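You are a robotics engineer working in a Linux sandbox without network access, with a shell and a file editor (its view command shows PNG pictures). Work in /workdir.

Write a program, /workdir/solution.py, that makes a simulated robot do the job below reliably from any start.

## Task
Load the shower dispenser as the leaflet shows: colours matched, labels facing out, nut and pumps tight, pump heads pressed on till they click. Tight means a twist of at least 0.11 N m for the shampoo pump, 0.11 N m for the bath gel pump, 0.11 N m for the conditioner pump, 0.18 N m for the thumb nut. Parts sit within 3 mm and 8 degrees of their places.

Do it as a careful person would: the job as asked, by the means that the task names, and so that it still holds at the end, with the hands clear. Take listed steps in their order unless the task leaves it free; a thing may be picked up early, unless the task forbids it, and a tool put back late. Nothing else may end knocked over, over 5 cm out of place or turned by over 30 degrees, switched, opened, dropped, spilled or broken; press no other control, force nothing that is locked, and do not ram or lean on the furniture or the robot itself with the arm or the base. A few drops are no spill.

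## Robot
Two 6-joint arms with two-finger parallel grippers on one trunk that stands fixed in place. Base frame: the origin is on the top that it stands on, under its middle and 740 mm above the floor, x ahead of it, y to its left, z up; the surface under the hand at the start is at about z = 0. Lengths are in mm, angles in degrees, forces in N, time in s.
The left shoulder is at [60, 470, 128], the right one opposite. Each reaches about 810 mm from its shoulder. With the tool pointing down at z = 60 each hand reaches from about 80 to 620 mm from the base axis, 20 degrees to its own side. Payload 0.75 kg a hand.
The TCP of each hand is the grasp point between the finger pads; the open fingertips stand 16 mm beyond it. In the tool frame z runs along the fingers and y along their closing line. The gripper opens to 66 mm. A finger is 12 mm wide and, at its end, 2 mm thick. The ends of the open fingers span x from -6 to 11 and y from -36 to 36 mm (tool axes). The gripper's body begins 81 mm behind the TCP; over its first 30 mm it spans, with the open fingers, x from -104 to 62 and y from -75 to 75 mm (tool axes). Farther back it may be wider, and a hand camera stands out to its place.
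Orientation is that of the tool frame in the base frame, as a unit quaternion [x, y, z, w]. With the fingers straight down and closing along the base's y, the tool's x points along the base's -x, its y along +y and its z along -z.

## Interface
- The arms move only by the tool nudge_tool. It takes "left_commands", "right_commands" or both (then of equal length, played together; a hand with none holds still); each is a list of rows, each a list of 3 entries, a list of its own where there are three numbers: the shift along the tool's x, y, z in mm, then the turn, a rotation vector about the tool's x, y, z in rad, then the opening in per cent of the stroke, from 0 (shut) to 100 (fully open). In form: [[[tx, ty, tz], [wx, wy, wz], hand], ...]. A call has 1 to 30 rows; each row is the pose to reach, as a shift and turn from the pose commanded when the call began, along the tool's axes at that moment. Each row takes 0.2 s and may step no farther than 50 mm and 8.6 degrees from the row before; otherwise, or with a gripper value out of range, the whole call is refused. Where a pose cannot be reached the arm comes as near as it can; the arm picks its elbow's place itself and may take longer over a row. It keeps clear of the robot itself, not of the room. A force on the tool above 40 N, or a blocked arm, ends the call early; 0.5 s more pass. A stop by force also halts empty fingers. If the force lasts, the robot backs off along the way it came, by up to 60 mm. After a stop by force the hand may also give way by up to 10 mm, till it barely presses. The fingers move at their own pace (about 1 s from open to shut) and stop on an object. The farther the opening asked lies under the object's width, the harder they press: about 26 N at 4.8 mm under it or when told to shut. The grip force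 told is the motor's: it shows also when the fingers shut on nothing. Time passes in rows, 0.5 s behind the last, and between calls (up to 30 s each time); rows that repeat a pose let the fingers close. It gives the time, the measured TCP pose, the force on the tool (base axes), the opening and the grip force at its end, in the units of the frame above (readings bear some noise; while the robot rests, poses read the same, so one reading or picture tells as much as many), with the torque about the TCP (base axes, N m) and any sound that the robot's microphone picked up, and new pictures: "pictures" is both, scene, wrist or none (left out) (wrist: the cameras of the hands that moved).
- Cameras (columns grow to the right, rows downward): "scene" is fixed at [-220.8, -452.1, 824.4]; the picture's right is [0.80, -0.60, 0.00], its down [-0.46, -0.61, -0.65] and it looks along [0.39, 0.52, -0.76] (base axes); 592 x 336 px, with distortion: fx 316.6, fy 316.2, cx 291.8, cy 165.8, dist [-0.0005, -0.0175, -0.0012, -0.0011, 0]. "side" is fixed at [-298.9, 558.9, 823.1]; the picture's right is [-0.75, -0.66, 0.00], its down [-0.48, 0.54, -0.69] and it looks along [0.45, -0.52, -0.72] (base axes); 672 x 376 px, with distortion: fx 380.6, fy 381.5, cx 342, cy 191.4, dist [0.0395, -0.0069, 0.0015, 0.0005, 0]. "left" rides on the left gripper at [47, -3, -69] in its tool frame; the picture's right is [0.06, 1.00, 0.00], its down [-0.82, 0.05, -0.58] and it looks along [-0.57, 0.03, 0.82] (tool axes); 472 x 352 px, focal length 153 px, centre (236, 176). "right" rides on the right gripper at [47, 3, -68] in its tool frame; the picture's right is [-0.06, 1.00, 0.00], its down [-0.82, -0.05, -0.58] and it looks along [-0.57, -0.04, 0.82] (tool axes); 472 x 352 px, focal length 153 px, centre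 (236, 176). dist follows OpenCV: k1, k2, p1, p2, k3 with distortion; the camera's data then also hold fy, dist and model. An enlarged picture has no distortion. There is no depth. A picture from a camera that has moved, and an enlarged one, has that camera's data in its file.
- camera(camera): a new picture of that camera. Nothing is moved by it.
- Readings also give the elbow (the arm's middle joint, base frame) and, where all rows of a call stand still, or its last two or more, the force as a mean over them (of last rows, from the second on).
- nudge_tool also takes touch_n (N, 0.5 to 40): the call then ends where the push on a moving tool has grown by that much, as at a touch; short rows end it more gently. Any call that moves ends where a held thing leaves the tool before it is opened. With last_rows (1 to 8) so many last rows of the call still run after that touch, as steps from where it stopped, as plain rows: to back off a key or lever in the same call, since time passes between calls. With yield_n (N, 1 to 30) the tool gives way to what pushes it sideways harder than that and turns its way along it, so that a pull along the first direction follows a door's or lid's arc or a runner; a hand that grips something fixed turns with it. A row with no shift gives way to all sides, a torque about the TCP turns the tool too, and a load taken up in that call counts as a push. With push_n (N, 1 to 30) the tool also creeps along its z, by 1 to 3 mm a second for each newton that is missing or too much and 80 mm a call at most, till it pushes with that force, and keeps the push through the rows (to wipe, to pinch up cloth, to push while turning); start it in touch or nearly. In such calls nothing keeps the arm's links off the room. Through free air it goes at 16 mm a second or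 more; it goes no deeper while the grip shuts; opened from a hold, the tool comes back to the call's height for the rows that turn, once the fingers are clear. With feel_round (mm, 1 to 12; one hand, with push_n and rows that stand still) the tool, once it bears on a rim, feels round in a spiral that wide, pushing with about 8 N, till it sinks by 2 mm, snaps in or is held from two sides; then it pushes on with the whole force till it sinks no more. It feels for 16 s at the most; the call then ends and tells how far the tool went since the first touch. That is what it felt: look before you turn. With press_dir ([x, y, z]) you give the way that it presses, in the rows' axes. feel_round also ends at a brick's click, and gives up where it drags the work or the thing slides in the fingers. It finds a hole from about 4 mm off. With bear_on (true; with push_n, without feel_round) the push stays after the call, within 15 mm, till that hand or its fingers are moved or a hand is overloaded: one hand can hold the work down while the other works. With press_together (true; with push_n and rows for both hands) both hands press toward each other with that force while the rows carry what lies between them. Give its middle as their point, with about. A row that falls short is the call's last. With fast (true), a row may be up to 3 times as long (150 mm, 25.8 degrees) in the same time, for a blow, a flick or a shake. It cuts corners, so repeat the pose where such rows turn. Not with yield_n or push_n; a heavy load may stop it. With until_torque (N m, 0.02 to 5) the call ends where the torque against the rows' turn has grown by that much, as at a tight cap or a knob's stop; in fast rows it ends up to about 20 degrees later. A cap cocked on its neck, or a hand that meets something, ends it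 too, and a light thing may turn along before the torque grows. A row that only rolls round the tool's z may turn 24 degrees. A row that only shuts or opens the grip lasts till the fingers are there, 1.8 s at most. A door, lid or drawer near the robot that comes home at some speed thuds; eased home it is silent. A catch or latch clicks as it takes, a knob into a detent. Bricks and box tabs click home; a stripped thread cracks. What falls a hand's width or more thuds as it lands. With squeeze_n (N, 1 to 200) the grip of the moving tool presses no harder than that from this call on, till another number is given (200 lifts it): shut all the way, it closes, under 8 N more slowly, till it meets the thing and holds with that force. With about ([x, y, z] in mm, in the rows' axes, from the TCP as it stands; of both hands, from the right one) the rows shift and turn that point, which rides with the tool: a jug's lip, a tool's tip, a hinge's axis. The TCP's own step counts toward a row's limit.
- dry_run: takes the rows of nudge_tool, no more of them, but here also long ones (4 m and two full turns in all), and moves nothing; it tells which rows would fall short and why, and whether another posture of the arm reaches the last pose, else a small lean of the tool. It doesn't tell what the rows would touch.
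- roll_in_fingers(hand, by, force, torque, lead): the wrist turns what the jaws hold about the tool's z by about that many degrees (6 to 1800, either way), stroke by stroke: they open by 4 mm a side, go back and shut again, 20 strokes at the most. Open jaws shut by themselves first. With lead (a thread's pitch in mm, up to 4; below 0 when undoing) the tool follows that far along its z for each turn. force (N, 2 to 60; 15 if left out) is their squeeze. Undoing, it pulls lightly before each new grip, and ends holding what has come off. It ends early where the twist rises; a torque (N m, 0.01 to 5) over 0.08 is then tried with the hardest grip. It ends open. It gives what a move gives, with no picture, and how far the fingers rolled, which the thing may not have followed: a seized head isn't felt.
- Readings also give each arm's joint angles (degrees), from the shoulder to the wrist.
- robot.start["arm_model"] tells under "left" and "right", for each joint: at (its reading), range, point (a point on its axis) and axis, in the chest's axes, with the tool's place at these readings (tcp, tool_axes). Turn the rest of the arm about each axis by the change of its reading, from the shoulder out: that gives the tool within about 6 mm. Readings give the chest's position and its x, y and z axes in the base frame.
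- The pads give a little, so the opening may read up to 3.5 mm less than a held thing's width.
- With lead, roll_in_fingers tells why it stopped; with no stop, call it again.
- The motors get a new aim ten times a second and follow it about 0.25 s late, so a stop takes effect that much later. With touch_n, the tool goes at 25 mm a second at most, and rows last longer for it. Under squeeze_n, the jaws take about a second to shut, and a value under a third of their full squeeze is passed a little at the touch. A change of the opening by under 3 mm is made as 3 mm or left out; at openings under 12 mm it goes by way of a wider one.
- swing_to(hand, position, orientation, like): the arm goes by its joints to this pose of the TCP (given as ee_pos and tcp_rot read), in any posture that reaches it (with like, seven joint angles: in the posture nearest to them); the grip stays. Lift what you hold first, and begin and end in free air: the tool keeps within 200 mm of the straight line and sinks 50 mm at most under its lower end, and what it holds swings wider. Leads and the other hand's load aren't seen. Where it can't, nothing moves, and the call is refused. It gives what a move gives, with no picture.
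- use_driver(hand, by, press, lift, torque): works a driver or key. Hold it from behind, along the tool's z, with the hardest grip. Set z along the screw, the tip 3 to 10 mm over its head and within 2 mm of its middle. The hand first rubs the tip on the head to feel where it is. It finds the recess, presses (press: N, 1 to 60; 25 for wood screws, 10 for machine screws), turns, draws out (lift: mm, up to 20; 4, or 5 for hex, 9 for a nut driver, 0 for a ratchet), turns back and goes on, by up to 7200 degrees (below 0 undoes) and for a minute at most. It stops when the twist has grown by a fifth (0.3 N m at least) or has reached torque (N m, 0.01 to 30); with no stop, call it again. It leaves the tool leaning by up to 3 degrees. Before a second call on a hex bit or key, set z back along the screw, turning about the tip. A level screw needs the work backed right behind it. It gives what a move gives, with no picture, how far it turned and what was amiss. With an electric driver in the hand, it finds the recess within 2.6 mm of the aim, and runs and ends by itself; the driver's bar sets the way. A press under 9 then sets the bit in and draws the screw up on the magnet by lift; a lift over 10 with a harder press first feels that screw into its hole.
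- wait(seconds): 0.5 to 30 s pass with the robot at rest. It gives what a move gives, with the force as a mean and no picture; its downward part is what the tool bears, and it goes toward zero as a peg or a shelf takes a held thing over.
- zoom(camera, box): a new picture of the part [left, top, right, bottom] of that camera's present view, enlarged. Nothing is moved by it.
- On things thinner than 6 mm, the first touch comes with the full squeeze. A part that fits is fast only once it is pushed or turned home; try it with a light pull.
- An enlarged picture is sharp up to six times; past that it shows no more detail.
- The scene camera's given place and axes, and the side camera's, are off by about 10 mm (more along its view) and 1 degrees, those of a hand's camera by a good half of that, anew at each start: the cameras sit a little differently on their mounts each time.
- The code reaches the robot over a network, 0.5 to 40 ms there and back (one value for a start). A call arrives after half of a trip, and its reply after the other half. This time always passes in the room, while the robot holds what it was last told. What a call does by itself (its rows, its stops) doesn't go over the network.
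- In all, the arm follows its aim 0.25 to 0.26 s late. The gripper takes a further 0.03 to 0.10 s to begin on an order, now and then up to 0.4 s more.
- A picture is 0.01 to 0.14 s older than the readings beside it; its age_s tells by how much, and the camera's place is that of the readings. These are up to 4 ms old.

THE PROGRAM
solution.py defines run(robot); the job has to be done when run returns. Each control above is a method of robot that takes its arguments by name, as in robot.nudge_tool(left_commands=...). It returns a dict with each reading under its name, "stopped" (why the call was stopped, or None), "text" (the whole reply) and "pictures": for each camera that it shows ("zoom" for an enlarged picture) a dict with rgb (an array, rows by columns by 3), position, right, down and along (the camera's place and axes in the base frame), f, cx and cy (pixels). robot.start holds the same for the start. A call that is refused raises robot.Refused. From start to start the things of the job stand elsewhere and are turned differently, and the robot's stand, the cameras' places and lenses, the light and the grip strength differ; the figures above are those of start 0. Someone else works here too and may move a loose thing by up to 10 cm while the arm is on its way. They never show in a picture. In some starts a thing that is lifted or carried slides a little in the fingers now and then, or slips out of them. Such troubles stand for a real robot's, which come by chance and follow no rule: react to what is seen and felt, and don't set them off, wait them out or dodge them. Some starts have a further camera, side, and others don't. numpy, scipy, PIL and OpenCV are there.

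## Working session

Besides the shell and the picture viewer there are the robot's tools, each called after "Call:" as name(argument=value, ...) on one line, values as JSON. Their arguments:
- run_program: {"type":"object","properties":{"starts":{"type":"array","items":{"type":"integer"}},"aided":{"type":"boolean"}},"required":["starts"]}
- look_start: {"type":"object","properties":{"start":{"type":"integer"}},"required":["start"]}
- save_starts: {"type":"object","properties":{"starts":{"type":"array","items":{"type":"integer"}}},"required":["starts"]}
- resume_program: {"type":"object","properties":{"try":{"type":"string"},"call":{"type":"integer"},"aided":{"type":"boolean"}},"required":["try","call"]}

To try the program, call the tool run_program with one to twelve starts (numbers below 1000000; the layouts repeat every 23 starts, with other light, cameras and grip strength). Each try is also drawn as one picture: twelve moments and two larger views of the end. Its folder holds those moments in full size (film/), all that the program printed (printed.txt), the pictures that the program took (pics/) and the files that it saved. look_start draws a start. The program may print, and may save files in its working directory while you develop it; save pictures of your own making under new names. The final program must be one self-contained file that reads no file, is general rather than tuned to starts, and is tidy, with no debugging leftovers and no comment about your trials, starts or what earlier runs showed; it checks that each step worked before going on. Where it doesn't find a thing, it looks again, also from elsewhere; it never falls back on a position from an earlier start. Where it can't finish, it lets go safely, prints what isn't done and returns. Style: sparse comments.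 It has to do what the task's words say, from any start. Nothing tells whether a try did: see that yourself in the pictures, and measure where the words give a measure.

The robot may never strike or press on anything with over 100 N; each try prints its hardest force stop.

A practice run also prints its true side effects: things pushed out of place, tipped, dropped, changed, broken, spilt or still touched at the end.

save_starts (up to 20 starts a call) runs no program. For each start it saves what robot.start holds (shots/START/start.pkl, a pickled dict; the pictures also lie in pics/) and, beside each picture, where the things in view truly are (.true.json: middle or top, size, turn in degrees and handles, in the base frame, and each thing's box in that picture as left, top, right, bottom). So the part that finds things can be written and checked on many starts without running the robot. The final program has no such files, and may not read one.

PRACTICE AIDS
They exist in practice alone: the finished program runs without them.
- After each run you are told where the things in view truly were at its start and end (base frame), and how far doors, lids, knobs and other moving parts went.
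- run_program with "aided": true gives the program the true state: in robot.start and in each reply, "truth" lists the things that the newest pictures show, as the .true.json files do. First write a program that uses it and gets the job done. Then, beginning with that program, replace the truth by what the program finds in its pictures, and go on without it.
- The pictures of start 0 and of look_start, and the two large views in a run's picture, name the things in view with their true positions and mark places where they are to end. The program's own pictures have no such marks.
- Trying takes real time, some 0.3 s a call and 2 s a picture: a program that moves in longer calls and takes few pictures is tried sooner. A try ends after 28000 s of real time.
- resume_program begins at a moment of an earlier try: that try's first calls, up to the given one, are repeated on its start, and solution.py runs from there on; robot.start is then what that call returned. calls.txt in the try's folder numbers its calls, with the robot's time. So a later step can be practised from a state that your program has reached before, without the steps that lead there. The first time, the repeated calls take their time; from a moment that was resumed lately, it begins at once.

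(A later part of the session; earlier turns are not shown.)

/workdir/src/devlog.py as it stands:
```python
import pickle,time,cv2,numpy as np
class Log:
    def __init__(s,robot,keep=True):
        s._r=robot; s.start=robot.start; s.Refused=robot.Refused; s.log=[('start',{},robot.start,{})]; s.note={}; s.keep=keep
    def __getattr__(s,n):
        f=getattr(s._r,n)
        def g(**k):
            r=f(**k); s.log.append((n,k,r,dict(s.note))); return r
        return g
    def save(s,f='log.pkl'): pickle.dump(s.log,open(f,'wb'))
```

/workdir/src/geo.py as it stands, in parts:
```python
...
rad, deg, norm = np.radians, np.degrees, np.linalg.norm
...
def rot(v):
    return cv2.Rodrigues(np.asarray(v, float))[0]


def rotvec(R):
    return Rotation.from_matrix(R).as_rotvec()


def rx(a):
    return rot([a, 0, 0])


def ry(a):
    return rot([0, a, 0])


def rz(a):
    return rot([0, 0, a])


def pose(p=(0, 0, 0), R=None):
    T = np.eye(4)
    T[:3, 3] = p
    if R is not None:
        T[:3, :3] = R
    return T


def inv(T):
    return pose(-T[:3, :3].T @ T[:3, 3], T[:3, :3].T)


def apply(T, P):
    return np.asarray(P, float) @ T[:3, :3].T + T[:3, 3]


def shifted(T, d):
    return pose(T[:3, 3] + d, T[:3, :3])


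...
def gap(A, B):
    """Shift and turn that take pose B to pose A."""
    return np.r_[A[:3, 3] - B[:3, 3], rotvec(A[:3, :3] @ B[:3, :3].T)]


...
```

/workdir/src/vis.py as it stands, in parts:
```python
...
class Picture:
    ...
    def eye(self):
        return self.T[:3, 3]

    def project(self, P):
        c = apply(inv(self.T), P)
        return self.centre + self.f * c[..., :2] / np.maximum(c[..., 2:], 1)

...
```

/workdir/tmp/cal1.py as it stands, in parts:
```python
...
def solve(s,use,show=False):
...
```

View /workdir/tmp/a.png

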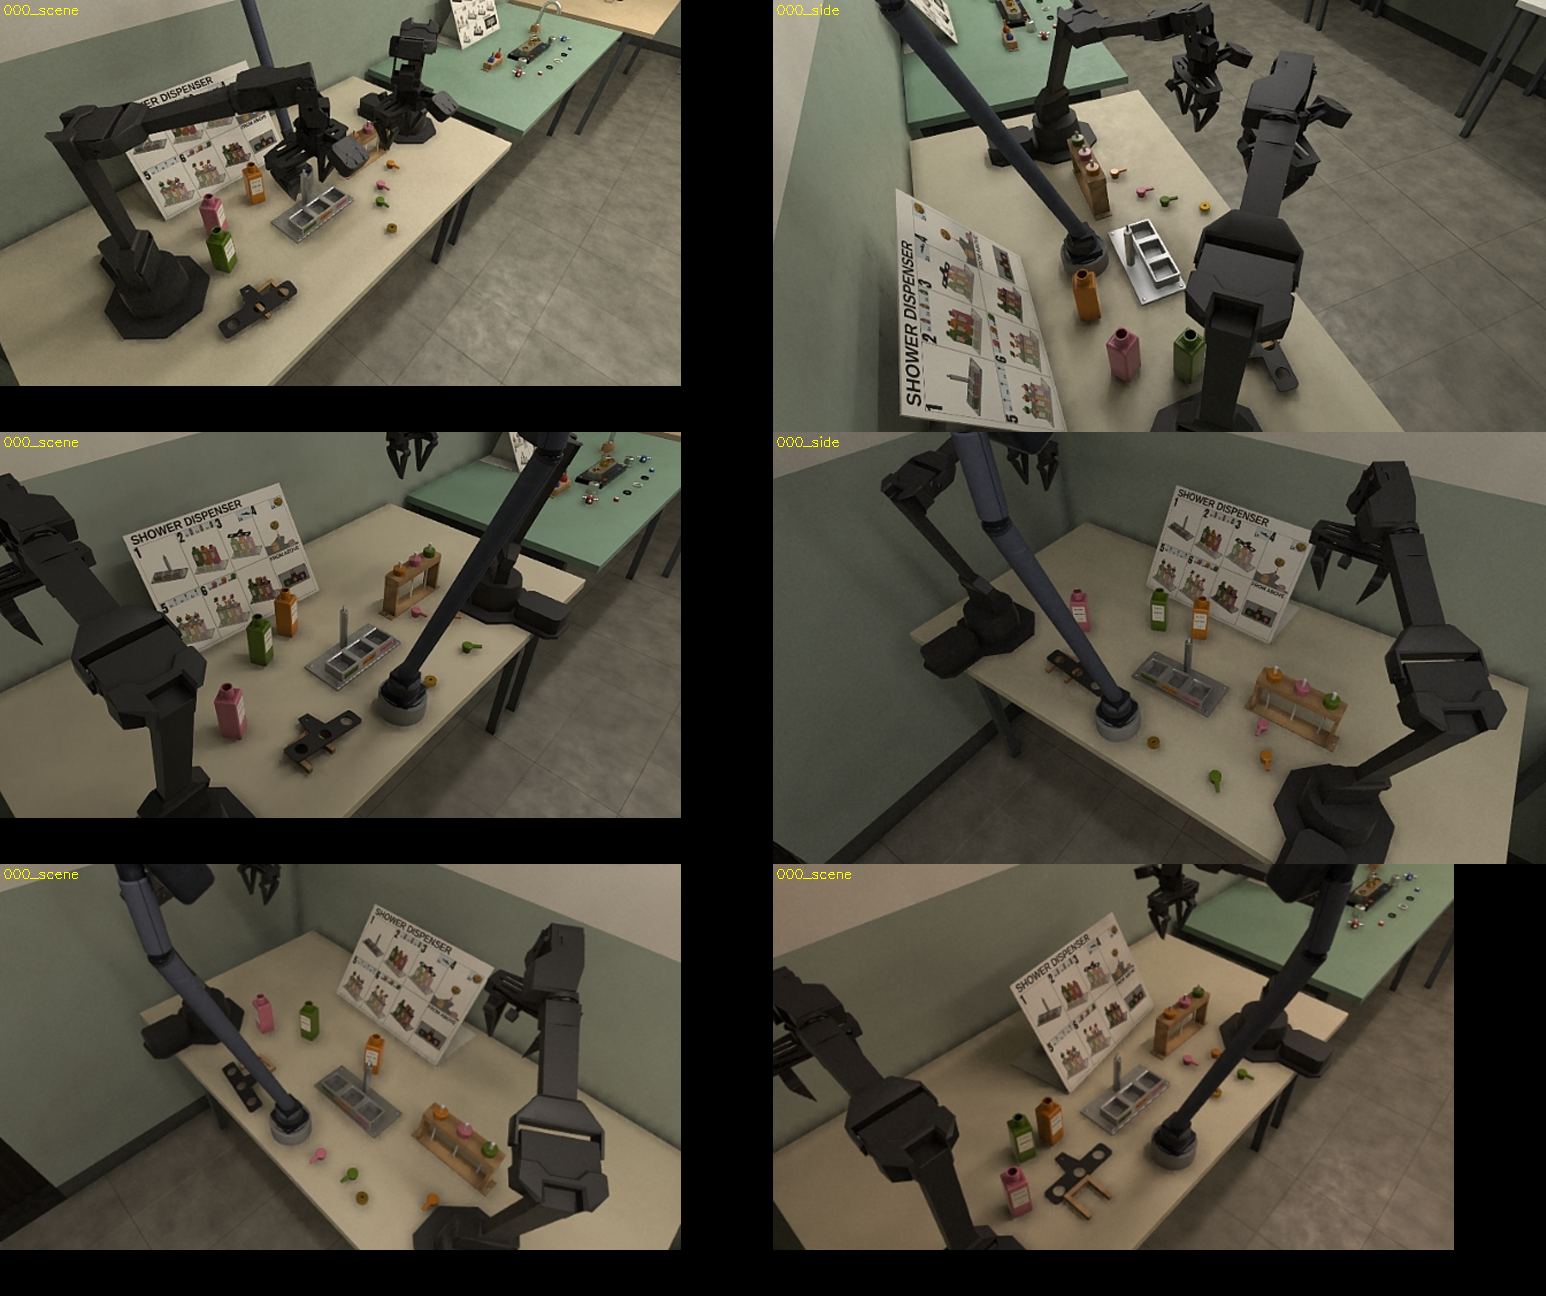

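```bash
cd /workdir; cat > src/arm.py <<'E'
from vis import *


# ---------------------------------------------------------------- arms

UPPER, FORE, HAND, STROKE = np.array([59.55, 0, 300]), 300.0, 199.8, 66.0
LOWEST, HIGHEST = rad([-171, -100, 28, -100, 12, -171]), rad([171, 66, 172, 100, 122, 171])
FRICTION = rad([0.13, 0.66, 0.46, 0.2, 0.22, 0.2])
GIVE = rad([1.3, 0.25, 0.27, 4.0, 1.6, 4.0]) / 1000


class Trouble(Exception):
    pass


def down(yaw, tilt=(0, 0)):
    """Fingers down; tilt is a turn about the tool's x and y."""
    return rz(yaw) @ ry(np.pi) @ rot([tilt[0], tilt[1], 0])


class Arm:
    """Joint readings plus their offsets are q; aim is what the motors were last told."""

    def __init__(self, robot, name):
        self.robot, self.name = robot, name
        self.side = 1 if name == 'left' else -1
        self.shoulder = np.array([60.0, 470.0 * self.side, 128.0])
        s = self.side
        self.mount = self.given_mount = pose([46.6, -3.0 * s, -68.6], Rotation.from_matrix(
            [[0.0597 * s, -0.8165, -0.5743], [0.9982, 0.0488 * s, 0.0345 * s], [0, -0.5752, 0.818]]).as_matrix())
        self.offset, self.grip, self.held, self.lost = np.zeros(6), 100.0, None, True
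        self.read(robot.start)
        self.aim = self.motors.copy()

    def chain(self, q):
        s = -self.side
        R1 = rz(s * q[0])
        R2, R3 = R1 @ ry(q[1]), R1 @ ry(q[1] + q[2])
        R4 = R3 @ rz(s * q[3])
        R6 = R4 @ ry(q[4]) @ rz(s * q[5])
        elbow = self.shoulder + R2 @ UPPER
        wrist = elbow + R3[:, 2] * FORE
        axes = np.array([[0, 0, s], R1[:, 1], R1[:, 1], s * R3[:, 2], R4[:, 1], s * R6[:, 2]])
        return pose(wrist + R6[:, 2] * HAND, R6), axes, np.array([self.shoulder] * 2 + [elbow] + [wrist] * 3)

    def fk(self, q):
        return self.chain(q)[0]

    def jacobian(self, q, point=(0, 0, 0)):
        T, axes, pivots = self.chain(q)
        return np.vstack([np.cross(axes, apply(T, point) - pivots).T, axes.T])

    def ik(self, T):
        s, w = -self.side, T[:3, 3] - T[:3, 2] * HAND - self.shoulder
        a, r, upper, kink = np.arctan2(w[1], w[0]), norm(w[:2]), norm(UPPER), np.arctan2(UPPER[0], UPPER[2])
        bend = np.arccos(np.clip((w @ w - upper ** 2 - FORE ** 2) / (2 * upper * FORE), -1, 1))
        q2 = np.arctan2(r, w[2]) - np.arctan2(FORE * np.sin(bend), upper + FORE * np.cos(bend)) - kink
        M = (rz(a) @ ry(q2 + bend + kink)).T @ T[:3, :3]
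        return np.array([s * a, q2, bend + kink, s * np.arctan2(M[1, 2], M[0, 2]),
                         np.arccos(np.clip(M[2, 2], -1, 1)), s * np.arctan2(M[2, 1], -M[2, 0])])

    def slack(self, T):
        """Degrees by which the joints stay within their working range at this pose."""
        q = self.ik(T)
        return deg(min((q - LOWEST).min(), (HIGHEST - q).min()))

    def sag(self, q):
        T, axes, pivots = self.chain(q)
        levers = np.cross(pivots[3] + 110 * T[:3, 2] - pivots, [0, 0, -1.0])
        return (levers * axes).sum(1) * rad([0, 1.95, 1.55, 3.0, 2.0, 0]) / 1000

    def read(self, reply):
        n = self.name
        q = rad(np.delete(reply[n + '_joint angles'], 2))
        miss = gap(pose(reply[n + '_ee_pos'], Rotation.from_quat(reply[n + '_tcp_rot']).as_matrix()), self.fk(q))
        J, w = self.jacobian(q), 1 / np.square([0.06] * 3 + [rad(0.05)] * 3)
        self.motors = q + np.linalg.solve((J.T * w) @ J + np.eye(6) / rad(0.04) ** 2, (J.T * w) @ miss)
        self.opening, self.squeeze, self.reply = reply[n + '_opening'], reply[n + '_gripper_force'], reply

    @property
    def q(self):
        return self.motors + self.offset

    @property
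    def T(self):
        return self.fk(self.q)

    def strain(self):
        """How far each joint is held off its rest."""
        return self.motors - self.sag(self.motors) - self.aim

    def send(self, aims, grip=None, **options):
        """Play motor aims, one a row. A stop leaves the true aim unknown."""
        self.grip = self.grip if grip is None else float(np.clip(grip, 0, 100))
        for k in range(0, len(aims), 30):
            start, rows = inv(self.fk(self.aim)), []
            for q in aims[k:k + 30]:
                D = start @ self.fk(q)
                rows.append([D[:3, 3].round(3).tolist(), rotvec(D[:3, :3]).round(6).tolist(), self.grip])
            self.read(self.robot.nudge_tool(**{self.name + '_commands': rows}, **options))
            self.aim = np.array(q)
            if self.reply['stopped'] or 'out of reach' in self.reply['text']:
                self.lose_aim()
                return False
        return True

    def lose_aim(self):
        self.aim, self.lost = self.motors - self.sag(self.motors), True

    def reset_aim(self):
        """In free air: give the motors an absolute aim where the arm stands."""
        if self.lost:
            self.aim = self.motors - self.sag(self.motors)
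            T = self.fk(self.aim)
            self.read(self.robot.swing_to(hand=self.name, position=T[:3, 3].round(2).tolist(), like=np.insert(deg(self.aim), 2, 0).tolist(),
                                          orientation=Rotation.from_matrix(T[:3, :3]).as_quat().round(6).tolist()))
            self.lost = False

    def rows_to(self, start, aim, step):
        A, B = self.fk(start), self.fk(aim)
        n = max(1, int(np.ceil(norm(B[:3, 3] - A[:3, 3]) / step)), int(np.ceil(deg(norm(rotvec(A[:3, :3].T @ B[:3, :3]))) / 8.2)))
        return [start + (aim - start) * (k + 1) / n for k in range(n)]

    def follow(self, path, step=40.0, grip=None, **options):
        """Go through joint postures that lie close together, leading each joint by its friction."""
        aims, last, lead = [self.aim], self.q, -self.strain()
        for q in path:
            lead = np.clip(lead + 2 * (q - last), -FRICTION, FRICTION)
            aims += self.rows_to(aims[-1], q - self.offset - self.sag(q) + lead, step + 8)
            last = q
        return self.send(aims[1:], grip, **options)

    def line(self, goal, step=40.0, start=None):
        """Postures along the straight way to a pose."""
        A = self.T if start is None else start
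        d = gap(goal, A)
        n = max(1, int(np.ceil(norm(d[:3]) / step)), int(np.ceil(deg(norm(d[3:])) / 7)))
        return [self.ik(pose(A[:3, 3] + d[:3] * k / n, rot(d[3:] * k / n) @ A[:3, :3])) for k in range(1, n + 1)]

    def move(self, goal, step=40.0, grip=None, **options):
        return self.follow(self.line(goal, step), step, grip, **options)

    def arc(self, goal, start=None, step=42.0):
        """Postures along a sweep round the shoulder; the wrist's place and the roll change evenly."""
        ends, a, b = [], self.q if start is None else self.ik(start), self.ik(goal)
        for q in a, b:
            w = self.chain(q)[2][3] - self.shoulder
            ends.append(np.array([q[0], norm(w[:2]), w[2], q[3], q[1] + q[2] + q[4], q[5]]))

        def posture(u):
            turn, r, z, q4, pitch, q6 = ends[0] + (ends[1] - ends[0]) * u
            q = self.ik(pose(self.shoulder + [r, 0, z - HAND], down(0)))
            return np.array([turn, q[1], q[2], q4, pitch - q[1] - q[2], q6])

        T = [self.fk(posture(u)) for u in np.linspace(0, 1, 9)]
        d = np.array([gap(A, B) for A, B in zip(T, T[1:])])
        n = max(1, int(np.ceil(8 * max(norm(d[:, :3], axis=1).max() / step, deg(norm(d[:, 3:], axis=1).max()) / 7.5))))
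        return [posture(k / n) for k in range(1, n + 1)]

    def miss(self, goal, point=(0, 0, 0)):
        return gap(goal @ pose(point), self.T @ pose(point))

    def correct(self, goal, point=(0, 0, 0), scale=(0.3, 0.8, 0.7), rows=1):
        """One fine step; scale is the error that counts sideways, in height and in angle."""
        J, e = self.jacobian(self.q, point), self.miss(goal, point)
        w = 1 / np.square([scale[0], scale[0], scale[1]] + [rad(scale[2])] * 3)
        strain, best = self.strain(), None
        for use in np.ndindex(2, 2, 2, 2, 2, 2):
            k = np.flatnonzero(use)
            dq = np.zeros(6)
            dq[k] = np.linalg.solve((J[:, k].T * w) @ J[:, k] + 1e-6 * np.eye(len(k)), (J[:, k].T * w) @ e)
            scatter = rad(0.07) + 0.12 * np.maximum(FRICTION + np.sign(dq) * strain, 0)
            cost = w @ (e - J @ dq) ** 2 + w @ (J[:, k] ** 2 @ scatter[k] ** 2)
            if best is None or cost < best[0]:
                best = cost, dq
        dq = best[1]
        lead = np.where(dq == 0, np.clip(-strain, -0.6 * FRICTION, 0.6 * FRICTION),
                        np.sign(dq) * np.clip(-strain * np.sign(dq), 0.9 * FRICTION, 2.2 * FRICTION))
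        aim = self.motors + dq - self.sag(self.motors + dq) + lead
        return self.send([self.aim + (aim - self.aim) * (k + 1) / rows for k in range(rows)])

    def settle(self, goal, point=(0, 0, 0), side=0.6, height=1.0, angle=1.2, tries=8):
        for _ in range(tries):
            e = self.miss(goal, point)
            if norm(e[:2]) < side and abs(e[2]) < height and deg(norm(e[3:])) < angle:
                return True
            if not self.correct(goal, point, (side, height, angle), 1 + int(norm(e[:3]) / 15 + deg(norm(e[3:])) / 5)):
                break
        return False

    def picture(self, data):
        """A picture of this hand's camera, placed by the corrected joints and mount."""
        pic = Picture(data)
        pic.motors = self.ik(pic.T @ inv(self.given_mount))
        pic.T = self.fk(pic.motors + self.offset) @ self.mount
        return pic
E
cat > exp/e5.py <<'E'
import sys; sys.path.insert(0,'/workdir/src')
from arm import *
from devlog import Log
np.set_printoptions(suppress=True,linewidth=200,precision=2,floatmode='fixed',sign=' ')
def run(robot):
    robot=Log(robot); rng=np.random.default_rng(3)
    truth={t['name']:t for t in robot.start['truth']}
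    L,R=Arm(robot,'left'),Arm(robot,'right')
    def zoomat(a,pts):
        p=robot.camera(camera=a.name)['pictures'][a.name]; uv=Picture(p).project(pts)
        lo,hi=np.clip(uv.min(0),0,[440,320]),np.clip(uv.max(0),30,[472,352])
        return robot.zoom(camera=a.name,box=[*lo.tolist(),*hi.tolist()])
    def box(c,r,z0,z1): return np.array([[c[0]+x,c[1]+y,z] for x in(-r,r) for y in(-r,r) for z in(z0,z1)])
    try:
        for a in L,R:
            a.reset_aim(); a.follow(a.arc(pose([230,a.side*300,290],down(0))))
        # the right hand seen from the left camera
        L.follow(L.arc(pose([210,90,300],rx(rad(-62))@down(np.pi/2)@rz(np.pi))))
        R.follow(R.arc(pose([210,-170,200],down(0))))
        for yaw in(0,45,90,135,180,-45):
            T=pose([210,-170,200],down(rad(yaw)))
            R.follow(R.arc(T)); robot.note=dict(name='hand',T=R.T); zoomat(L,box([210,-170],115,175,420))
            for c in('scene','side'):
                uv=Picture(robot.start['pictures'][c]).project(box([210,-170],105,175,380)); robot.zoom(camera=c,box=[*np.maximum(uv.min(0),0).tolist(),*np.minimum(uv.max(0),330 if 0 else [592,336]).tolist()])
        L.follow(L.arc(pose([230,300,290],down(0))))
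        # pumps
        c=np.array(truth['conditioner pump']['centre'],float); robot.note=dict(name='pump')
        for yaw,tilt,d in((0,0,(47,0,190)),(90,0,(0,47,190)),(0,0,(0,0,185)),(90,0,(-40,-20,185)),(0,-30,(-50,0,170)),(0,-45,(-70,-30,130)),(30,-45,(-70,-50,120))):
            T=pose(np.r_[c[:2],0]+d,down(rad(yaw),(0,rad(tilt))))
            if R.slack(T)<0: print('skip',yaw,tilt); continue
            R.follow(R.arc(T)); zoomat(R,box(c,25,100,150)); zoomat(R,box(c,100,0,150))
        R.move(shifted(R.T,[0,0,100])); R.follow(R.arc(pose([230,-300,290],down(0))))
        # fine positioning
        for a in L,R:
            for i in range(8):
                T=pose([rng.uniform(150,220),a.side*rng.uniform(-30,120),rng.uniform(200,230)],down(rng.uniform(-1.5,1.5)+(np.pi/2 if a is R else -np.pi/2)*.5))
                if a.slack(T)<0: continue
                a.follow(a.arc(T)); print(a.name,'q',deg(a.q).round(0),'arrive',a.miss(T)[:3],deg(a.strain()))
                for dz in(25,12,6,3,3):
                    T=shifted(T,[0,0,-dz]); out=[]
                    for k in range(8):
                        a.correct(T,scale=(0.4,1.0,1.0),rows=1+(dz//8 if k==0 else 0)); e=a.miss(T); out.append('%.1f/%.1f/%.1f'%(norm(e[:2]),e[2],deg(norm(e[3:]))))
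                        if norm(e[:2])<0.4 and abs(e[2])<1: break
                    print('  ',dz,' '.join(out))
            a.follow(a.arc(pose([230,a.side*300,290],down(0))))
        # pressing on the table
        a=R
        for p in((300,-400),(200,-450)):
            a.follow(a.arc(pose([*p,290],down(0))),grip=0); a.move(pose([*p,35],down(0))); a.settle(pose([*p,35],down(0)))
            for k in list(range(1,24))+list(range(22,0,-3)):
                T=pose([*p,35-2*k],down(0)); q=a.ik(T); a.send([q-a.sag(q)]*3); r=a.reply
                J=a.jacobian(a.q); print(k,a.T[:3,3],'F',np.array(r['right_mean force']),'strain',deg(a.strain()),'tau',J.T@np.r_[np.array(r['right_mean force'])/1000,r['right_torque']],r['stopped'])
                if a.lost: break
            a.move(pose([*p,290],down(0))); a.reset_aim()
    finally: robot.save()
E
cp exp/e5.py solution.py
```

```text
(no output)
```

Call:
run_program(starts=[0], aided=true)

```text
start 0: the program crashed; ended at 455 s after 541 calls; force stops 1, the hardest at 40 N; side effects: none; picture: runs/010_start0/film.png
truly, at the start (base frame, mm): square shampoo bottle middle [197.0, 319.0, 63.0], turned -106.0 degrees; square bath gel bottle middle [268.0, 210.0, 63.0], turned -94.0 degrees; square conditioner bottle middle [291.0, 431.0, 63.0], turned -105.0 degrees; locking yoke middle [20.0, 231.0, 3.0], turned -62.0 degrees; thumb nut middle [153.0, -97.0, 8.0], turned -104.0 degrees; shampoo pump middle [220.0, -282.0, 79.0], turned -90.0 degrees; bath gel pump middle [220.0, -158.0, 79.0], turned -90.0 degrees; conditioner pump middle [220.0, -220.0, 79.0], turned -90.0 degrees; shampoo pump head middle [29.0, -199.0, 11.0], turned -122.0 degrees; bath gel pump head middle [-16.0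, -275.0, 11.0], turned -129.0 degrees; conditioner pump head middle [137.0, -191.0, 11.0], turned -110.0 degrees; leaflet middle [464.0, 78.0, 133.0], turned -88.0 degrees
truly, at the end (base frame, mm): square shampoo bottle middle [197.0, 319.0, 63.0], turned -106.0 degrees; square bath gel bottle middle [268.0, 210.0, 63.0], turned -94.0 degrees; square conditioner bottle middle [291.0, 431.0, 63.0], turned -105.0 degrees; locking yoke middle [20.0, 231.0, 3.0], turned -62.0 degrees; thumb nut middle [153.0, -97.0, 8.0], turned -104.0 degrees; shampoo pump middle [220.0, -282.0, 79.0], turned -90.0 degrees; bath gel pump middle [220.0, -158.0, 79.0], turned -90.0 degrees; conditioner pump middle [220.0, -220.0, 79.0], turned -90.0 degrees; shampoo pump head middle [29.0, -199.0, 11.0], turned -122.0 degrees; bath gel pump head middle [-16.0, -275.0, 11.0], turned -129.0 degrees; conditioner pump head middle [137.0, -191.0, 11.0], turned -110.0 degrees; leaflet middle [464.0, 78.0, 133.0], turned -88.0 degrees
5  0.12 -0.30] tau [ 0.10 -0.53 -1.25  0.10  0.07  0.01] None
6 [ 202.59 -449.91   26.10] F [ 0.91  0.31  5.25] strain [-0.34 -0.56 -0.44  0.22  0.41 -0.30] tau [ 0.06 -0.59 -1.31 -0.02  0.07 -0.03] None
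7 [ 202.72 -449.74   23.79] F [ 0.85 -0.77  4.84] strain [-0.29 -0.44 -0.44  0.24  0.32 -0.23] tau [-0.10 -0.49 -1.11 -0.19  0.12 -0.03] None
8 [ 202.42 -449.62   21.56] F [ 0.95 -0.67  5.02] strain [-0.21 -0.51 -0.34  0.22  0.25 -0.13] tau [-0.09 -0.52 -1.17 -0.12  0.11 -0.02] None
9 [ 201.72 -449.72   19.65] F [ 1.21  0.04  4.87] strain [-0.21 -0.62 -0.30  0.22  0.43 -0.13] tau [ 0.00 -0.55 -1.28 -0.02  0.03 -0.02] None
10 [ 202.01 -450.01   17.80] F [ 0.64  1.00  5.17] strain [-0.34 -0.64 -0.33  0.23  0.44 -0.31] tau [ 0.12 -0.55 -1.17  0.14  0.11  0.01] None
11 [ 201.91 -449.88   16.46] F [ 1.29 -0.51  5.00] strain [-0.27 -0.86 -0.36  0.21  0.67 -0.21] tau [-0.07 -0.59 -1.32 -0.13  0.01 -0.03] None
12 [ 201.72 -449.89   16.37] F [ 0.93 -0.76  4.79] strain [-0.26 -1.38 -0.54  0.21  1.39 -0.21] tau [-0.08 -0.56 -1.15 -0.15  0.05 -0.05] None
13 [ 201.64 -449.89   16.24] F [ 0.55 -1.11  4.12] strain [-0.26 -1.84 -0.75  0.21  2.11 -0.21] tau [-0.10 -0.38 -0.80 -0.23  0.17 -0.07] None
14 [ 201.43 -449.89   16.13] F [-0.15 -0.68  3.98] strain [-0.25 -2.40 -0.90  0.22  2.81 -0.21] tau [-0.04 -0.35 -0.57 -0.14  0.24 -0.05] None
15 [ 201.52 -449.73   16.15] F [-0.09 -0.85  4.12] strain [-0.22 -2.92 -1.11  0.25  3.53 -0.20] tau [-0.11 -0.33 -0.58 -0.12  0.27 -0.01] None
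16 [ 201.51 -449.73   16.08] F [ 0.15 -1.16  4.01] strain [-0.22 -3.45 -1.29  0.25  4.24 -0.20] tau [-0.12 -0.30 -0.59 -0.19  0.27 -0.05] None
17 [ 201.51 -449.73   16.08] F [ 0.21 -0.82  5.11] strain [-0.22 -4.01 -1.48  0.25  4.98 -0.20] tau [-0.13 -0.52 -0.93 -0.11  0.19  0.01] None
18 [ 201.42 -449.73   16.06] F [-0.08 -1.29  5.16] strain [-0.22 -4.59 -1.65  0.25  5.74 -0.20] tau [-0.20 -0.60 -0.91 -0.15  0.15  0.02] None
Traceback (most recent call last):
  File "solution.py", line 52, in run
    J=a.jacobian(a.q); print(k,a.T[:3,3],'F',np.array(r['right_mean force']),'strain',deg(a.strain()),'tau',J.T@np.r_[np.array(r['right_mean force'])/1000,r['right_torque']],r['stopped'])
                                                      ~^^^^^^^^^^^^^^^^^^^^
KeyError: 'right_mean force'
```

```bash
cd /workdir; cut -c1-190 runs/010_start0/printed.txt | head -135
```

```text
left q [79.00 24.00 56.00 -0.00 99.00 48.00] arrive [ 5.00  1.18 -1.24] [ 0.50 -0.53  0.02  0.17  0.13  0.39]
   25 0.3/-1.3/1.3 0.8/3.3/1.5 0.3/2.3/1.3 2.4/0.5/0.2 0.8/-1.7/0.3 0.7/-0.7/0.3 0.5/-0.1/0.4 1.9/0.2/1.0
   12 0.4/-2.6/0.4 0.5/1.2/0.2 1.5/1.7/0.7 0.9/1.8/0.5 0.8/1.4/0.5 0.9/-0.9/0.6 0.2/-0.2/0.8
   6 0.2/2.2/0.7 0.9/0.5/0.5 0.1/-3.2/0.8 0.3/1.0/0.9
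   3 0.4/1.4/0.7 0.8/0.9/1.1 0.7/0.8/1.1 1.4/0.8/0.7 1.3/0.5/0.7 0.7/0.0/1.2 1.1/0.0/1.2 1.3/-0.1/0.7
   3 0.9/-1.6/0.9 0.4/-1.2/1.1 0.5/1.6/1.0 0.5/1.6/1.0 1.3/1.0/1.6 0.1/-0.6/1.6
left q [ 78.00  17.00  70.00  -0.00  93.00 -26.00] arrive [-0.21 -1.54  3.07] [ 0.15  0.76  0.23 -0.01 -0.17  0.21]
   25 1.7/2.4/0.6 1.0/0.2/0.4 0.9/-0.0/0.4 0.7/-0.4/0.2 0.3/-0.6/0.1
   12 0.4/0.8/0.2 0.4/0.9/0.1 0.4/0.9/0.1 0.4/0.9/0.2 1.0/0.9/0.4 0.8/0.7/0.5 0.2/0.7/0.3
   6 1.4/-1.1/0.8 1.0/0.3/0.6 0.8/0.6/0.5 0.7/0.8/0.9 0.7/0.9/0.5 0.5/1.1/0.5 0.4/1.3/0.6 1.4/1.1/1.0
   3 0.7/-0.8/0.8 0.4/-0.7/0.7
   3 0.7/-0.7/0.5 0.7/2.2/0.9 0.6/2.1/0.3 0.4/0.4/0.2 0.4/0.4/0.3 0.6/0.3/0.4 0.2/0.3/0.2
left q [  74.00   32.00   47.00    0.00  102.00   32.00] arrive [ 1.03 -0.34 -0.68] [ 0.20 -0.82  0.61 -0.03 -0.22 -0.17]
   25 1.6/3.6/1.6 1.5/1.3/1.5 0.5/-0.8/1.1 0.3/-0.7/1.0
   12 1.4/5.0/1.8 1.3/1.5/1.7 0.7/-1.7/1.2 0.5/-1.3/1.3 0.4/-1.2/1.3 0.4/-1.1/1.3 1.1/2.7/2.2 0.6/0.1/2.1
   6 1.4/3.8/0.6 1.0/-1.2/0.2 0.5/-1.3/0.6 0.9/-1.5/0.7 1.2/2.4/0.2 1.7/2.4/0.3 1.6/2.0/0.1 1.1/-4.0/0.9
   3 1.1/2.2/0.3 0.8/1.9/0.3 1.2/-0.6/0.9 1.1/-0.6/0.9 0.4/-0.8/0.7
   3 1.7/0.1/0.5 0.4/-0.1/0.2 0.0/-0.6/0.1
left q [ 74.00  14.00  73.00  -0.00  93.00 107.00] arrive [-0.08 -1.07  1.04] [-0.14  0.60 -0.17  0.04 -0.23 -0.34]
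   25 1.4/-0.7/0.3 0.9/-0.7/0.3 0.3/-0.8/0.3
   12 0.4/0.8/0.3
   6 0.6/-0.6/0.3 0.4/-0.4/0.6 0.5/0.6/0.7 0.3/1.4/0.5 1.1/1.3/0.3 0.3/-1.3/0.6 0.6/-1.3/0.7 0.6/-1.4/0.7
   3 0.5/0.1/0.3 0.7/0.2/0.4 0.4/-0.1/0.3
   3 0.7/-0.7/0.5 1.1/-0.5/0.9 0.8/-0.4/0.6 0.2/-0.4/0.7
left q [75.00 11.00 77.00  0.00 92.00 -6.00] arrive [ 1.08 -0.61  0.89] [-0.06  0.45  0.92 -0.01 -0.51  0.42]
   25 1.1/-2.2/0.7 0.1/0.3/0.5
   12 0.7/-0.3/0.6 1.3/-0.4/1.1 0.8/-0.2/0.5 0.8/-0.3/0.5 0.3/-0.3/0.7
   6 1.0/-2.0/1.1 0.7/2.7/0.9 0.7/0.1/1.6 0.7/0.1/1.6 1.2/0.5/1.5 0.7/-0.0/1.6 0.7/-0.1/1.6 1.4/-0.1/2.0
   3 0.8/-1.8/1.4 1.2/1.9/0.9 1.7/1.8/0.4 0.9/-2.1/0.5 0.5/-0.4/0.3 0.3/-0.4/0.2
   3 0.4/-1.2/0.6 0.4/-0.8/0.7 0.9/1.0/1.1 0.7/-0.6/1.0 0.2/-0.8/1.0
left q [76.00  1.00 92.00 -0.00 86.00 -1.00] arrive [ 1.71  2.93  0.04] [ 0.30  0.94 -0.80  0.09 -0.43  0.08]
   25 2.4/0.7/0.7 0.5/0.7/0.9 0.2/0.7/0.9
   12 0.4/-1.3/1.1 0.8/1.2/1.1 0.3/1.1/1.5 0.3/0.8/1.5
   6 0.2/-1.5/0.9 1.0/1.9/0.5 1.3/2.8/0.7 0.8/0.4/0.4 1.0/-0.9/0.3 1.2/-0.8/0.5 0.5/-0.1/0.4 0.4/-0.0/0.6
   3 1.2/-0.1/1.0 0.6/-0.3/1.2 0.4/-0.0/1.1
   3 0.8/-0.9/1.7 0.5/-0.3/1.5 0.5/-0.3/1.5 0.2/-0.4/1.7
left q [ 70.00  16.00  72.00   0.00  92.00  71.00] arrive [ 0.21 -1.32  0.75] [-0.01 -0.98  1.08  0.02 -0.56 -0.64]
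   25 1.4/2.2/0.5 0.6/1.5/0.6 0.3/-0.8/1.0
   12 0.4/-0.8/1.2 0.6/-0.8/1.2 0.4/-0.8/1.2
   6 0.2/-2.3/0.8 1.1/1.3/0.7 0.4/1.4/0.3 1.1/1.5/0.7 1.2/1.5/0.7 1.2/1.4/0.6 0.5/1.5/0.4 1.2/1.0/0.5
   3 0.6/-1.7/0.4 0.3/-0.7/0.5
   3 0.9/1.7/0.9 1.4/1.8/1.6 1.1/1.8/1.5 0.0/1.0/1.2 1.0/-0.3/1.0 0.1/-0.4/1.3
left q [ 77.00   9.00  82.00  -0.00  89.00 -38.00] arrive [ 0.42 -0.99  0.54] [-0.06  0.51 -0.16  0.12 -0.29  0.41]
   25 1.7/-0.3/0.3 0.5/0.5/0.9 0.6/0.5/1.0 0.8/0.4/0.9 0.8/0.4/0.8 1.9/0.4/0.8 0.6/0.5/1.1 0.6/0.5/1.1
   12 0.8/0.3/1.4 0.2/0.8/1.3
   6 0.3/0.2/0.6
   3 0.8/-1.9/0.5 0.8/1.4/0.5 0.8/1.5/0.5 0.5/1.6/0.6 0.7/0.5/0.5 0.7/0.3/0.5 0.3/0.3/0.3
   3 0.3/0.2/0.3
right q [ 69.00   5.00  88.00   0.00  87.00   2.00] arrive [ 2.02 -0.04 -0.58] [-0.01 -0.84  0.59  0.12  0.21  0.49]
   25 1.5/2.7/0.7 1.3/1.2/0.5 0.4/-1.3/0.8 0.7/-0.2/1.1 0.2/0.3/1.0
   12 0.3/-1.0/0.2
   6 0.7/0.4/0.5 1.8/0.8/0.4 0.5/0.8/0.4 0.4/0.8/0.4
   3 1.2/-0.1/0.0 0.9/0.2/0.6 1.2/0.2/0.7 0.3/0.3/0.5
   3 0.4/0.2/0.7 0.3/0.8/0.8
right q [74.00  9.00 79.00 -0.00 92.00 77.00] arrive [-0.33 -1.45  0.17] [-0.10 -0.15 -0.20 -0.15  0.24 -0.22]
   25 1.3/1.9/1.0 0.6/1.3/0.4 0.5/1.0/0.4 0.6/-0.4/0.4 0.5/-3.5/0.5 0.3/1.1/0.5 0.4/1.7/0.7 0.8/1.5/0.7
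   12 1.5/-0.3/0.2 0.7/-0.1/0.2 1.2/0.2/0.6 0.5/0.5/0.2 0.5/0.7/0.3 0.5/0.5/0.3 0.5/0.4/0.3 1.4/0.3/0.4
   6 1.0/3.0/0.2 1.7/2.0/0.5 0.8/0.4/0.3 1.9/-3.0/0.6 0.4/-0.7/0.5
   3 0.9/-0.8/0.9 0.9/1.1/1.1 0.5/1.2/1.2 0.5/1.2/1.2 1.0/1.1/1.5 0.9/0.9/1.5 1.3/-0.4/1.2 0.8/-0.7/1.2
   3 1.0/-0.8/1.9 0.5/-0.5/2.0 0.5/-0.6/1.9 0.5/-0.6/2.0 0.5/-0.6/2.0 0.5/-0.6/2.0 1.5/-0.6/1.9 0.7/-0.8/1.9
right q [ 70.00  14.00  74.00  -0.00  93.00 -30.00] arrive [-1.31 -0.24  1.58] [ 0.07 -0.40  0.38  0.01 -0.22  0.29]
   25 1.7/1.1/1.0 0.9/2.5/0.6 1.0/1.6/0.7 1.1/0.2/0.7 0.6/0.1/0.3 0.7/0.1/0.3 1.4/0.3/0.9 0.8/-0.0/0.7
   12 1.1/-0.6/0.1 0.8/1.5/0.1 1.3/2.0/0.7 0.5/1.9/0.5 0.3/1.0/0.3 0.7/0.1/0.1 0.7/0.1/0.5 0.6/-0.1/0.3
   6 1.0/-0.5/0.2 0.6/-0.4/0.7 0.7/-0.5/0.5 0.8/-0.6/0.4 1.0/-0.5/0.9 0.6/-0.3/0.6 0.6/-0.3/0.7 1.0/-0.7/0.8
   3 0.5/-0.6/0.6 0.5/-0.2/0.6 0.5/-0.2/0.7 1.8/-0.2/1.1 1.7/-0.4/0.4 0.5/-0.2/0.8 0.4/-0.2/0.8
   3 1.0/-1.3/0.6 0.2/1.5/0.5 0.4/1.6/0.4 0.4/1.6/0.4 0.3/1.4/0.4 0.6/-1.3/0.4 0.7/-1.5/0.8 0.5/1.3/0.6
right q [73.00  9.00 79.00 -0.00 92.00 96.00] arrive [-0.79  0.69  0.36] [-0.19  0.65  0.55  0.04 -0.19 -0.41]
   25 1.4/-0.4/0.5 0.8/-0.4/0.3 0.9/-0.2/0.4 1.0/0.0/0.7 0.9/0.0/0.7 1.2/-0.2/0.2 0.7/-0.2/0.3 1.5/-0.2/0.9
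   12 1.1/3.4/0.5 1.7/3.1/0.5 0.8/-0.3/0.7 0.9/-0.6/0.7 0.7/-0.7/0.7 1.2/-0.8/1.1 0.6/-0.7/0.7 1.0/-0.7/1.0
   6 0.1/-3.4/0.3 0.5/2.5/0.7 1.9/0.7/1.4 0.4/-0.1/0.9 0.4/-0.2/0.9
   3 1.3/-0.1/1.1 0.3/-0.2/1.4
   3 0.8/-0.8/2.1 0.3/-0.2/2.1
right q [ 71.00  21.00  65.00   0.00  95.00  87.00] arrive [ 2.28  2.92  4.39] [ 0.24 -1.50  2.61  0.30 -1.44  0.47]
   25 1.1/2.9/3.0 0.6/1.9/0.5 0.2/-0.1/0.2
   12 0.8/0.0/0.2 1.1/0.2/0.2 1.0/0.1/0.4 1.3/2.0/0.5 1.6/0.8/0.3 0.5/0.5/0.2 0.4/0.3/0.3
   6 0.8/0.3/0.5 0.7/0.4/0.4 0.4/0.3/0.4
   3 0.5/-0.6/0.5 0.4/0.7/0.4
   3 0.6/-0.8/0.5 0.5/-0.0/0.7 0.4/-0.0/0.7
right q [  73.00   25.00   55.00    0.00  100.00   67.00] arrive [ 1.09  0.04  1.54] [-0.09 -0.67  0.78 -0.00 -0.37  0.34]
   25 1.6/0.2/1.4 1.8/1.5/1.3 0.7/0.5/0.7 0.9/0.4/0.8 1.8/0.6/1.1 0.4/0.5/1.0 1.0/0.6/1.0 0.6/0.4/0.9
   12 1.1/0.8/1.4 0.2/4.0/1.2 0.4/2.2/1.2 0.5/-0.5/1.3 0.2/-1.2/1.0 0.6/-1.1/0.9 0.9/0.4/1.0 1.9/0.2/1.7
   6 0.8/-0.1/1.4 1.3/0.1/1.1 0.7/0.2/1.1 0.8/1.7/1.3 0.8/-1.0/1.4 0.3/-1.0/1.2
   3 1.0/3.4/1.5 0.9/1.0/1.4 0.4/-0.2/1.3 0.4/-0.2/1.3
   3 0.5/-2.8/1.2 1.0/0.9/1.7 0.9/0.6/2.1 0.3/-1.2/1.9 0.3/-1.2/1.8 0.8/-1.5/1.6 0.6/-0.6/1.9 0.4/-0.5/2.0
right q [ 73.00  20.00  64.00   0.00  96.00  80.00] arrive [-1.48  1.74  2.69] [-0.54  0.68  0.03  0.20 -0.27 -0.85]
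   25 2.3/2.0/1.1 1.8/1.9/0.8 0.2/0.5/0.9
   12 0.8/-1.3/1.5 0.5/-0.0/1.4 1.2/-0.0/1.6 1.0/-0.0/1.3 0.1/-0.0/1.5
   6 0.1/0.9/1.5
   3 0.5/2.2/1.6 0.9/0.7/1.7 0.5/0.3/1.6 0.5/-0.8/1.4 0.5/-0.8/1.4 0.5/-0.8/1.4 0.5/0.5/1.6 0.5/0.5/1.6
   3 0.7/-2.5/1.7 0.4/-0.5/1.8 0.5/-0.1/1.7 0.4/-0.1/1.7
right q [75.00  8.00 81.00 -0.00 91.00 18.00] arrive [-1.88  0.48  1.46] [-0.31  0.76 -0.31  0.01 -0.32 -0.18]
   25 1.2/-1.8/0.5 0.5/0.4/0.5 0.6/0.8/0.5 1.4/0.8/0.4 0.9/0.7/0.5 1.1/0.6/0.6 0.5/1.4/0.4 0.8/0.7/0.4
   12 0.7/-0.1/0.6 0.8/0.1/0.6 1.1/0.3/0.9 0.3/0.2/0.8
   6 0.3/-0.6/0.3
   3 0.3/0.6/1.0
   3 0.1/0.3/1.5
1 [ 302.68 -399.49   35.40] F [ 2.97  1.08  2.87] strain [-0.17 -0.10 -0.51  0.18  0.28 -0.48] tau [ 0.02 -0.75 -1.63  0.11 -0.36  0.03] None
2 [ 302.11 -399.49   33.08] F [ 1.78  0.21  4.71] strain [-0.15 -0.26 -0.24  0.21 -0.02 -0.48] tau [-0.12 -1.08 -1.49  0.06 -0.09  0.05] None
3 [ 302.39 -399.50   31.71] F [ 1.68 -0.21  4.65] strain [-0.17 -0.33 -0.33  0.22  0.12 -0.45] tau [-0.21 -1.09 -1.43 -0.01 -0.08  0.04] None
4 [ 301.71 -399.60   30.67] F [ 1.30  0.19  4.85] strain [-0.16 -0.61 -0.27  0.23  0.34 -0.45] tau [-0.12 -1.10 -1.36  0.07 -0.03  0.07] None
5 [ 302.50 -399.22   28.13] F [ 1.51  0.14  4.64] strain [-0.13 -0.36 -0.42  0.25  0.26 -0.44] tau [-0.10 -1.07 -1.38  0.00 -0.05  0.03] None
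6 [ 302.10 -399.51   25.99] F [ 1.34  0.22  4.17] strain [-0.16 -0.44 -0.29  0.23  0.18 -0.45] tau [-0.08 -0.89 -1.17  0.05  0.02  0.04] None
7 [ 302.21 -399.50   23.70] F [ 1.63 -0.36  4.60] strain [-0.16 -0.36 -0.30  0.23  0.15 -0.45] tau [-0.21 -1.04 -1.33 -0.06 -0.03  0.01] None
8 [ 301.68 -399.71   21.01] F [ 0.97  0.21  4.39] strain [-0.16 -0.28 -0.21  0.21  0.10 -0.45] tau [-0.06 -0.95 -1.08  0.06  0.06  0.04] None
9 [ 302.19 -399.51   19.29] F [ 1.68  0.13  4.31] strain [-0.16 -0.33 -0.23  0.23  0.01 -0.45] tau [-0.12 -0.97 -1.31 -0.00 -0.05  0.03] None
10 [ 302.30 -399.41   18.22] F [ 1.88 -0.09  4.91] strain [-0.15 -0.45 -0.35  0.24  0.28 -0.45] tau [-0.19 -1.13 -1.48  0.00 -0.06  0.04] None
11 [ 302.90 -399.37   16.09] F [-0.61 -0.49 12.20] strain [-0.14 -0.33 -0.47  0.18  0.29 -0.43] tau [-0.09 -2.59 -1.85 -0.01  0.54  0.01] None
12 [ 302.88 -399.37   16.09] F [-3.52 -1.16 18.30] strain [-0.15 -0.70 -0.58  0.20  0.74 -0.44] tau [-0.07 -3.73 -1.84  0.06  1.19  0.04] None
13 [ 302.87 -399.38   16.00] F [-9.12 -3.58 27.88] strain [-0.14 -1.03 -0.71  0.18  1.21 -0.43] tau [-0.26 -5.37 -1.24 -0.02  2.49  0.03] None
14 [ 302.93 -398.48   16.34] F [-12.47  -4.32  36.60] strain [ 0.00  0.00  0.00  0.00  0.00  0.00] tau [-0.23 -7.89 -2.37 -0.00  2.46  0.07] stopped in row 3 (right hand): the force on the t
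1 [ 198.44 -450.12   33.16] F [-2.58 -0.37  1.04] strain [-0.23 -0.60  0.32  0.25  0.11 -0.20] tau [ 0.00  0.05  0.70 -0.02  0.46 -0.00] None
2 [ 199.60 -449.97   32.17] F [-1.72 -0.77  2.83] strain [-0.18 -0.59  0.06  0.20  0.26 -0.11] tau [-0.06 -0.03  0.23 -0.07  0.56 -0.01] None
3 [ 201.49 -449.81   30.70] F [-0.25  0.67  4.20] strain [-0.25 -0.41 -0.17  0.22  0.10 -0.20] tau [ 0.06 -0.31 -0.65  0.12  0.30  0.04] None
4 [ 202.41 -449.95   28.98] F [-0.10  0.06  4.68] strain [-0.30 -0.25 -0.35  0.17  0.11 -0.21] tau [-0.03 -0.37 -0.75  0.07  0.31  0.04] None
5 [ 202.89 -449.74   27.33] F [ 0.88  0.87  4.92] strain [-0.32 -0.29 -0.41  0.25  0.12 -0.30] tau [ 0.10 -0.53 -1.25  0.10  0.07  0.01] None
6 [ 202.59 -449.91   26.10] F [ 0.91  0.31  5.25] strain [-0.34 -0.56 -0.44  0.22  0.41 -0.30] tau [ 0.06 -0.59 -1.31 -0.02  0.07 -0.03] None
7 [ 202.72 -449.74   23.79] F [ 0.85 -0.77  4.84] strain [-0.29 -0.44 -0.44  0.24  0.32 -0.23] tau [-0.10 -0.49 -1.11 -0.19  0.12 -0.03] None
8 [ 202.42 -449.62   21.56] F [ 0.95 -0.67  5.02] strain [-0.21 -0.51 -0.34  0.22  0.25 -0.13] tau [-0.09 -0.52 -1.17 -0.12  0.11 -0.02] None
9 [ 201.72 -449.72   19.65] F [ 1.21  0.04  4.87] strain [-0.21 -0.62 -0.30  0.22  0.43 -0.13] tau [ 0.00 -0.55 -1.28 -0.02  0.03 -0.02] None
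10 [ 202.01 -450.01   17.80] F [ 0.64  1.00  5.17] strain [-0.34 -0.64 -0.33  0.23  0.44 -0.31] tau [ 0.12 -0.55 -1.17  0.14  0.11  0.01] None
11 [ 201.91 -449.88   16.46] F [ 1.29 -0.51  5.00] strain [-0.27 -0.86 -0.36  0.21  0.67 -0.21] tau [-0.07 -0.59 -1.32 -0.13  0.01 -0.03] None
12 [ 201.72 -449.89   16.37] F [ 0.93 -0.76  4.79] strain [-0.26 -1.38 -0.54  0.21  1.39 -0.21] tau [-0.08 -0.56 -1.15 -0.15  0.05 -0.05] None
13 [ 201.64 -449.89   16.24] F [ 0.55 -1.11  4.12] strain [-0.26 -1.84 -0.75  0.21  2.11 -0.21] tau [-0.10 -0.38 -0.80 -0.23  0.17 -0.07] None
14 [ 201.43 -449.89   16.13] F [-0.15 -0.68  3.98] strain [-0.25 -2.40 -0.90  0.22  2.81 -0.21] tau [-0.04 -0.35 -0.57 -0.14  0.24 -0.05] None
15 [ 201.52 -449.73   16.15] F [-0.09 -0.85  4.12] strain [-0.22 -2.92 -1.11  0.25  3.53 -0.20] tau [-0.11 -0.33 -0.58 -0.12  0.27 -0.01] None
16 [ 201.51 -449.73   16.08] F [ 0.15 -1.16  4.01] strain [-0.22 -3.45 -1.29  0.25  4.24 -0.20] tau [-0.12 -0.30 -0.59 -0.19  0.27 -0.05] None
17 [ 201.51 -449.73   16.08] F [ 0.21 -0.82  5.11] strain [-0.22 -4.01 -1.48  0.25  4.98 -0.20] tau [-0.13 -0.52 -0.93 -0.11  0.19  0.01] None
18 [ 201.42 -449.73   16.06] F [-0.08 -1.29  5.16] strain [-0.22 -4.59 -1.65  0.25  5.74 -0.20] tau [-0.20 -0.60 -0.91 -0.15  0.15  0.02] None
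Traceback (most recent call last):
  File "solution.py", line 52, in run
    J=a.jacobian(a.q); print(k,a.T[:3,3],'F',np.array(r['right_mean force']),'strain',deg(a.strain()),'tau',J.T@np.r_[np.array(r['right_mean force'])/1000,r['right_torque']],r['stopped'])
```

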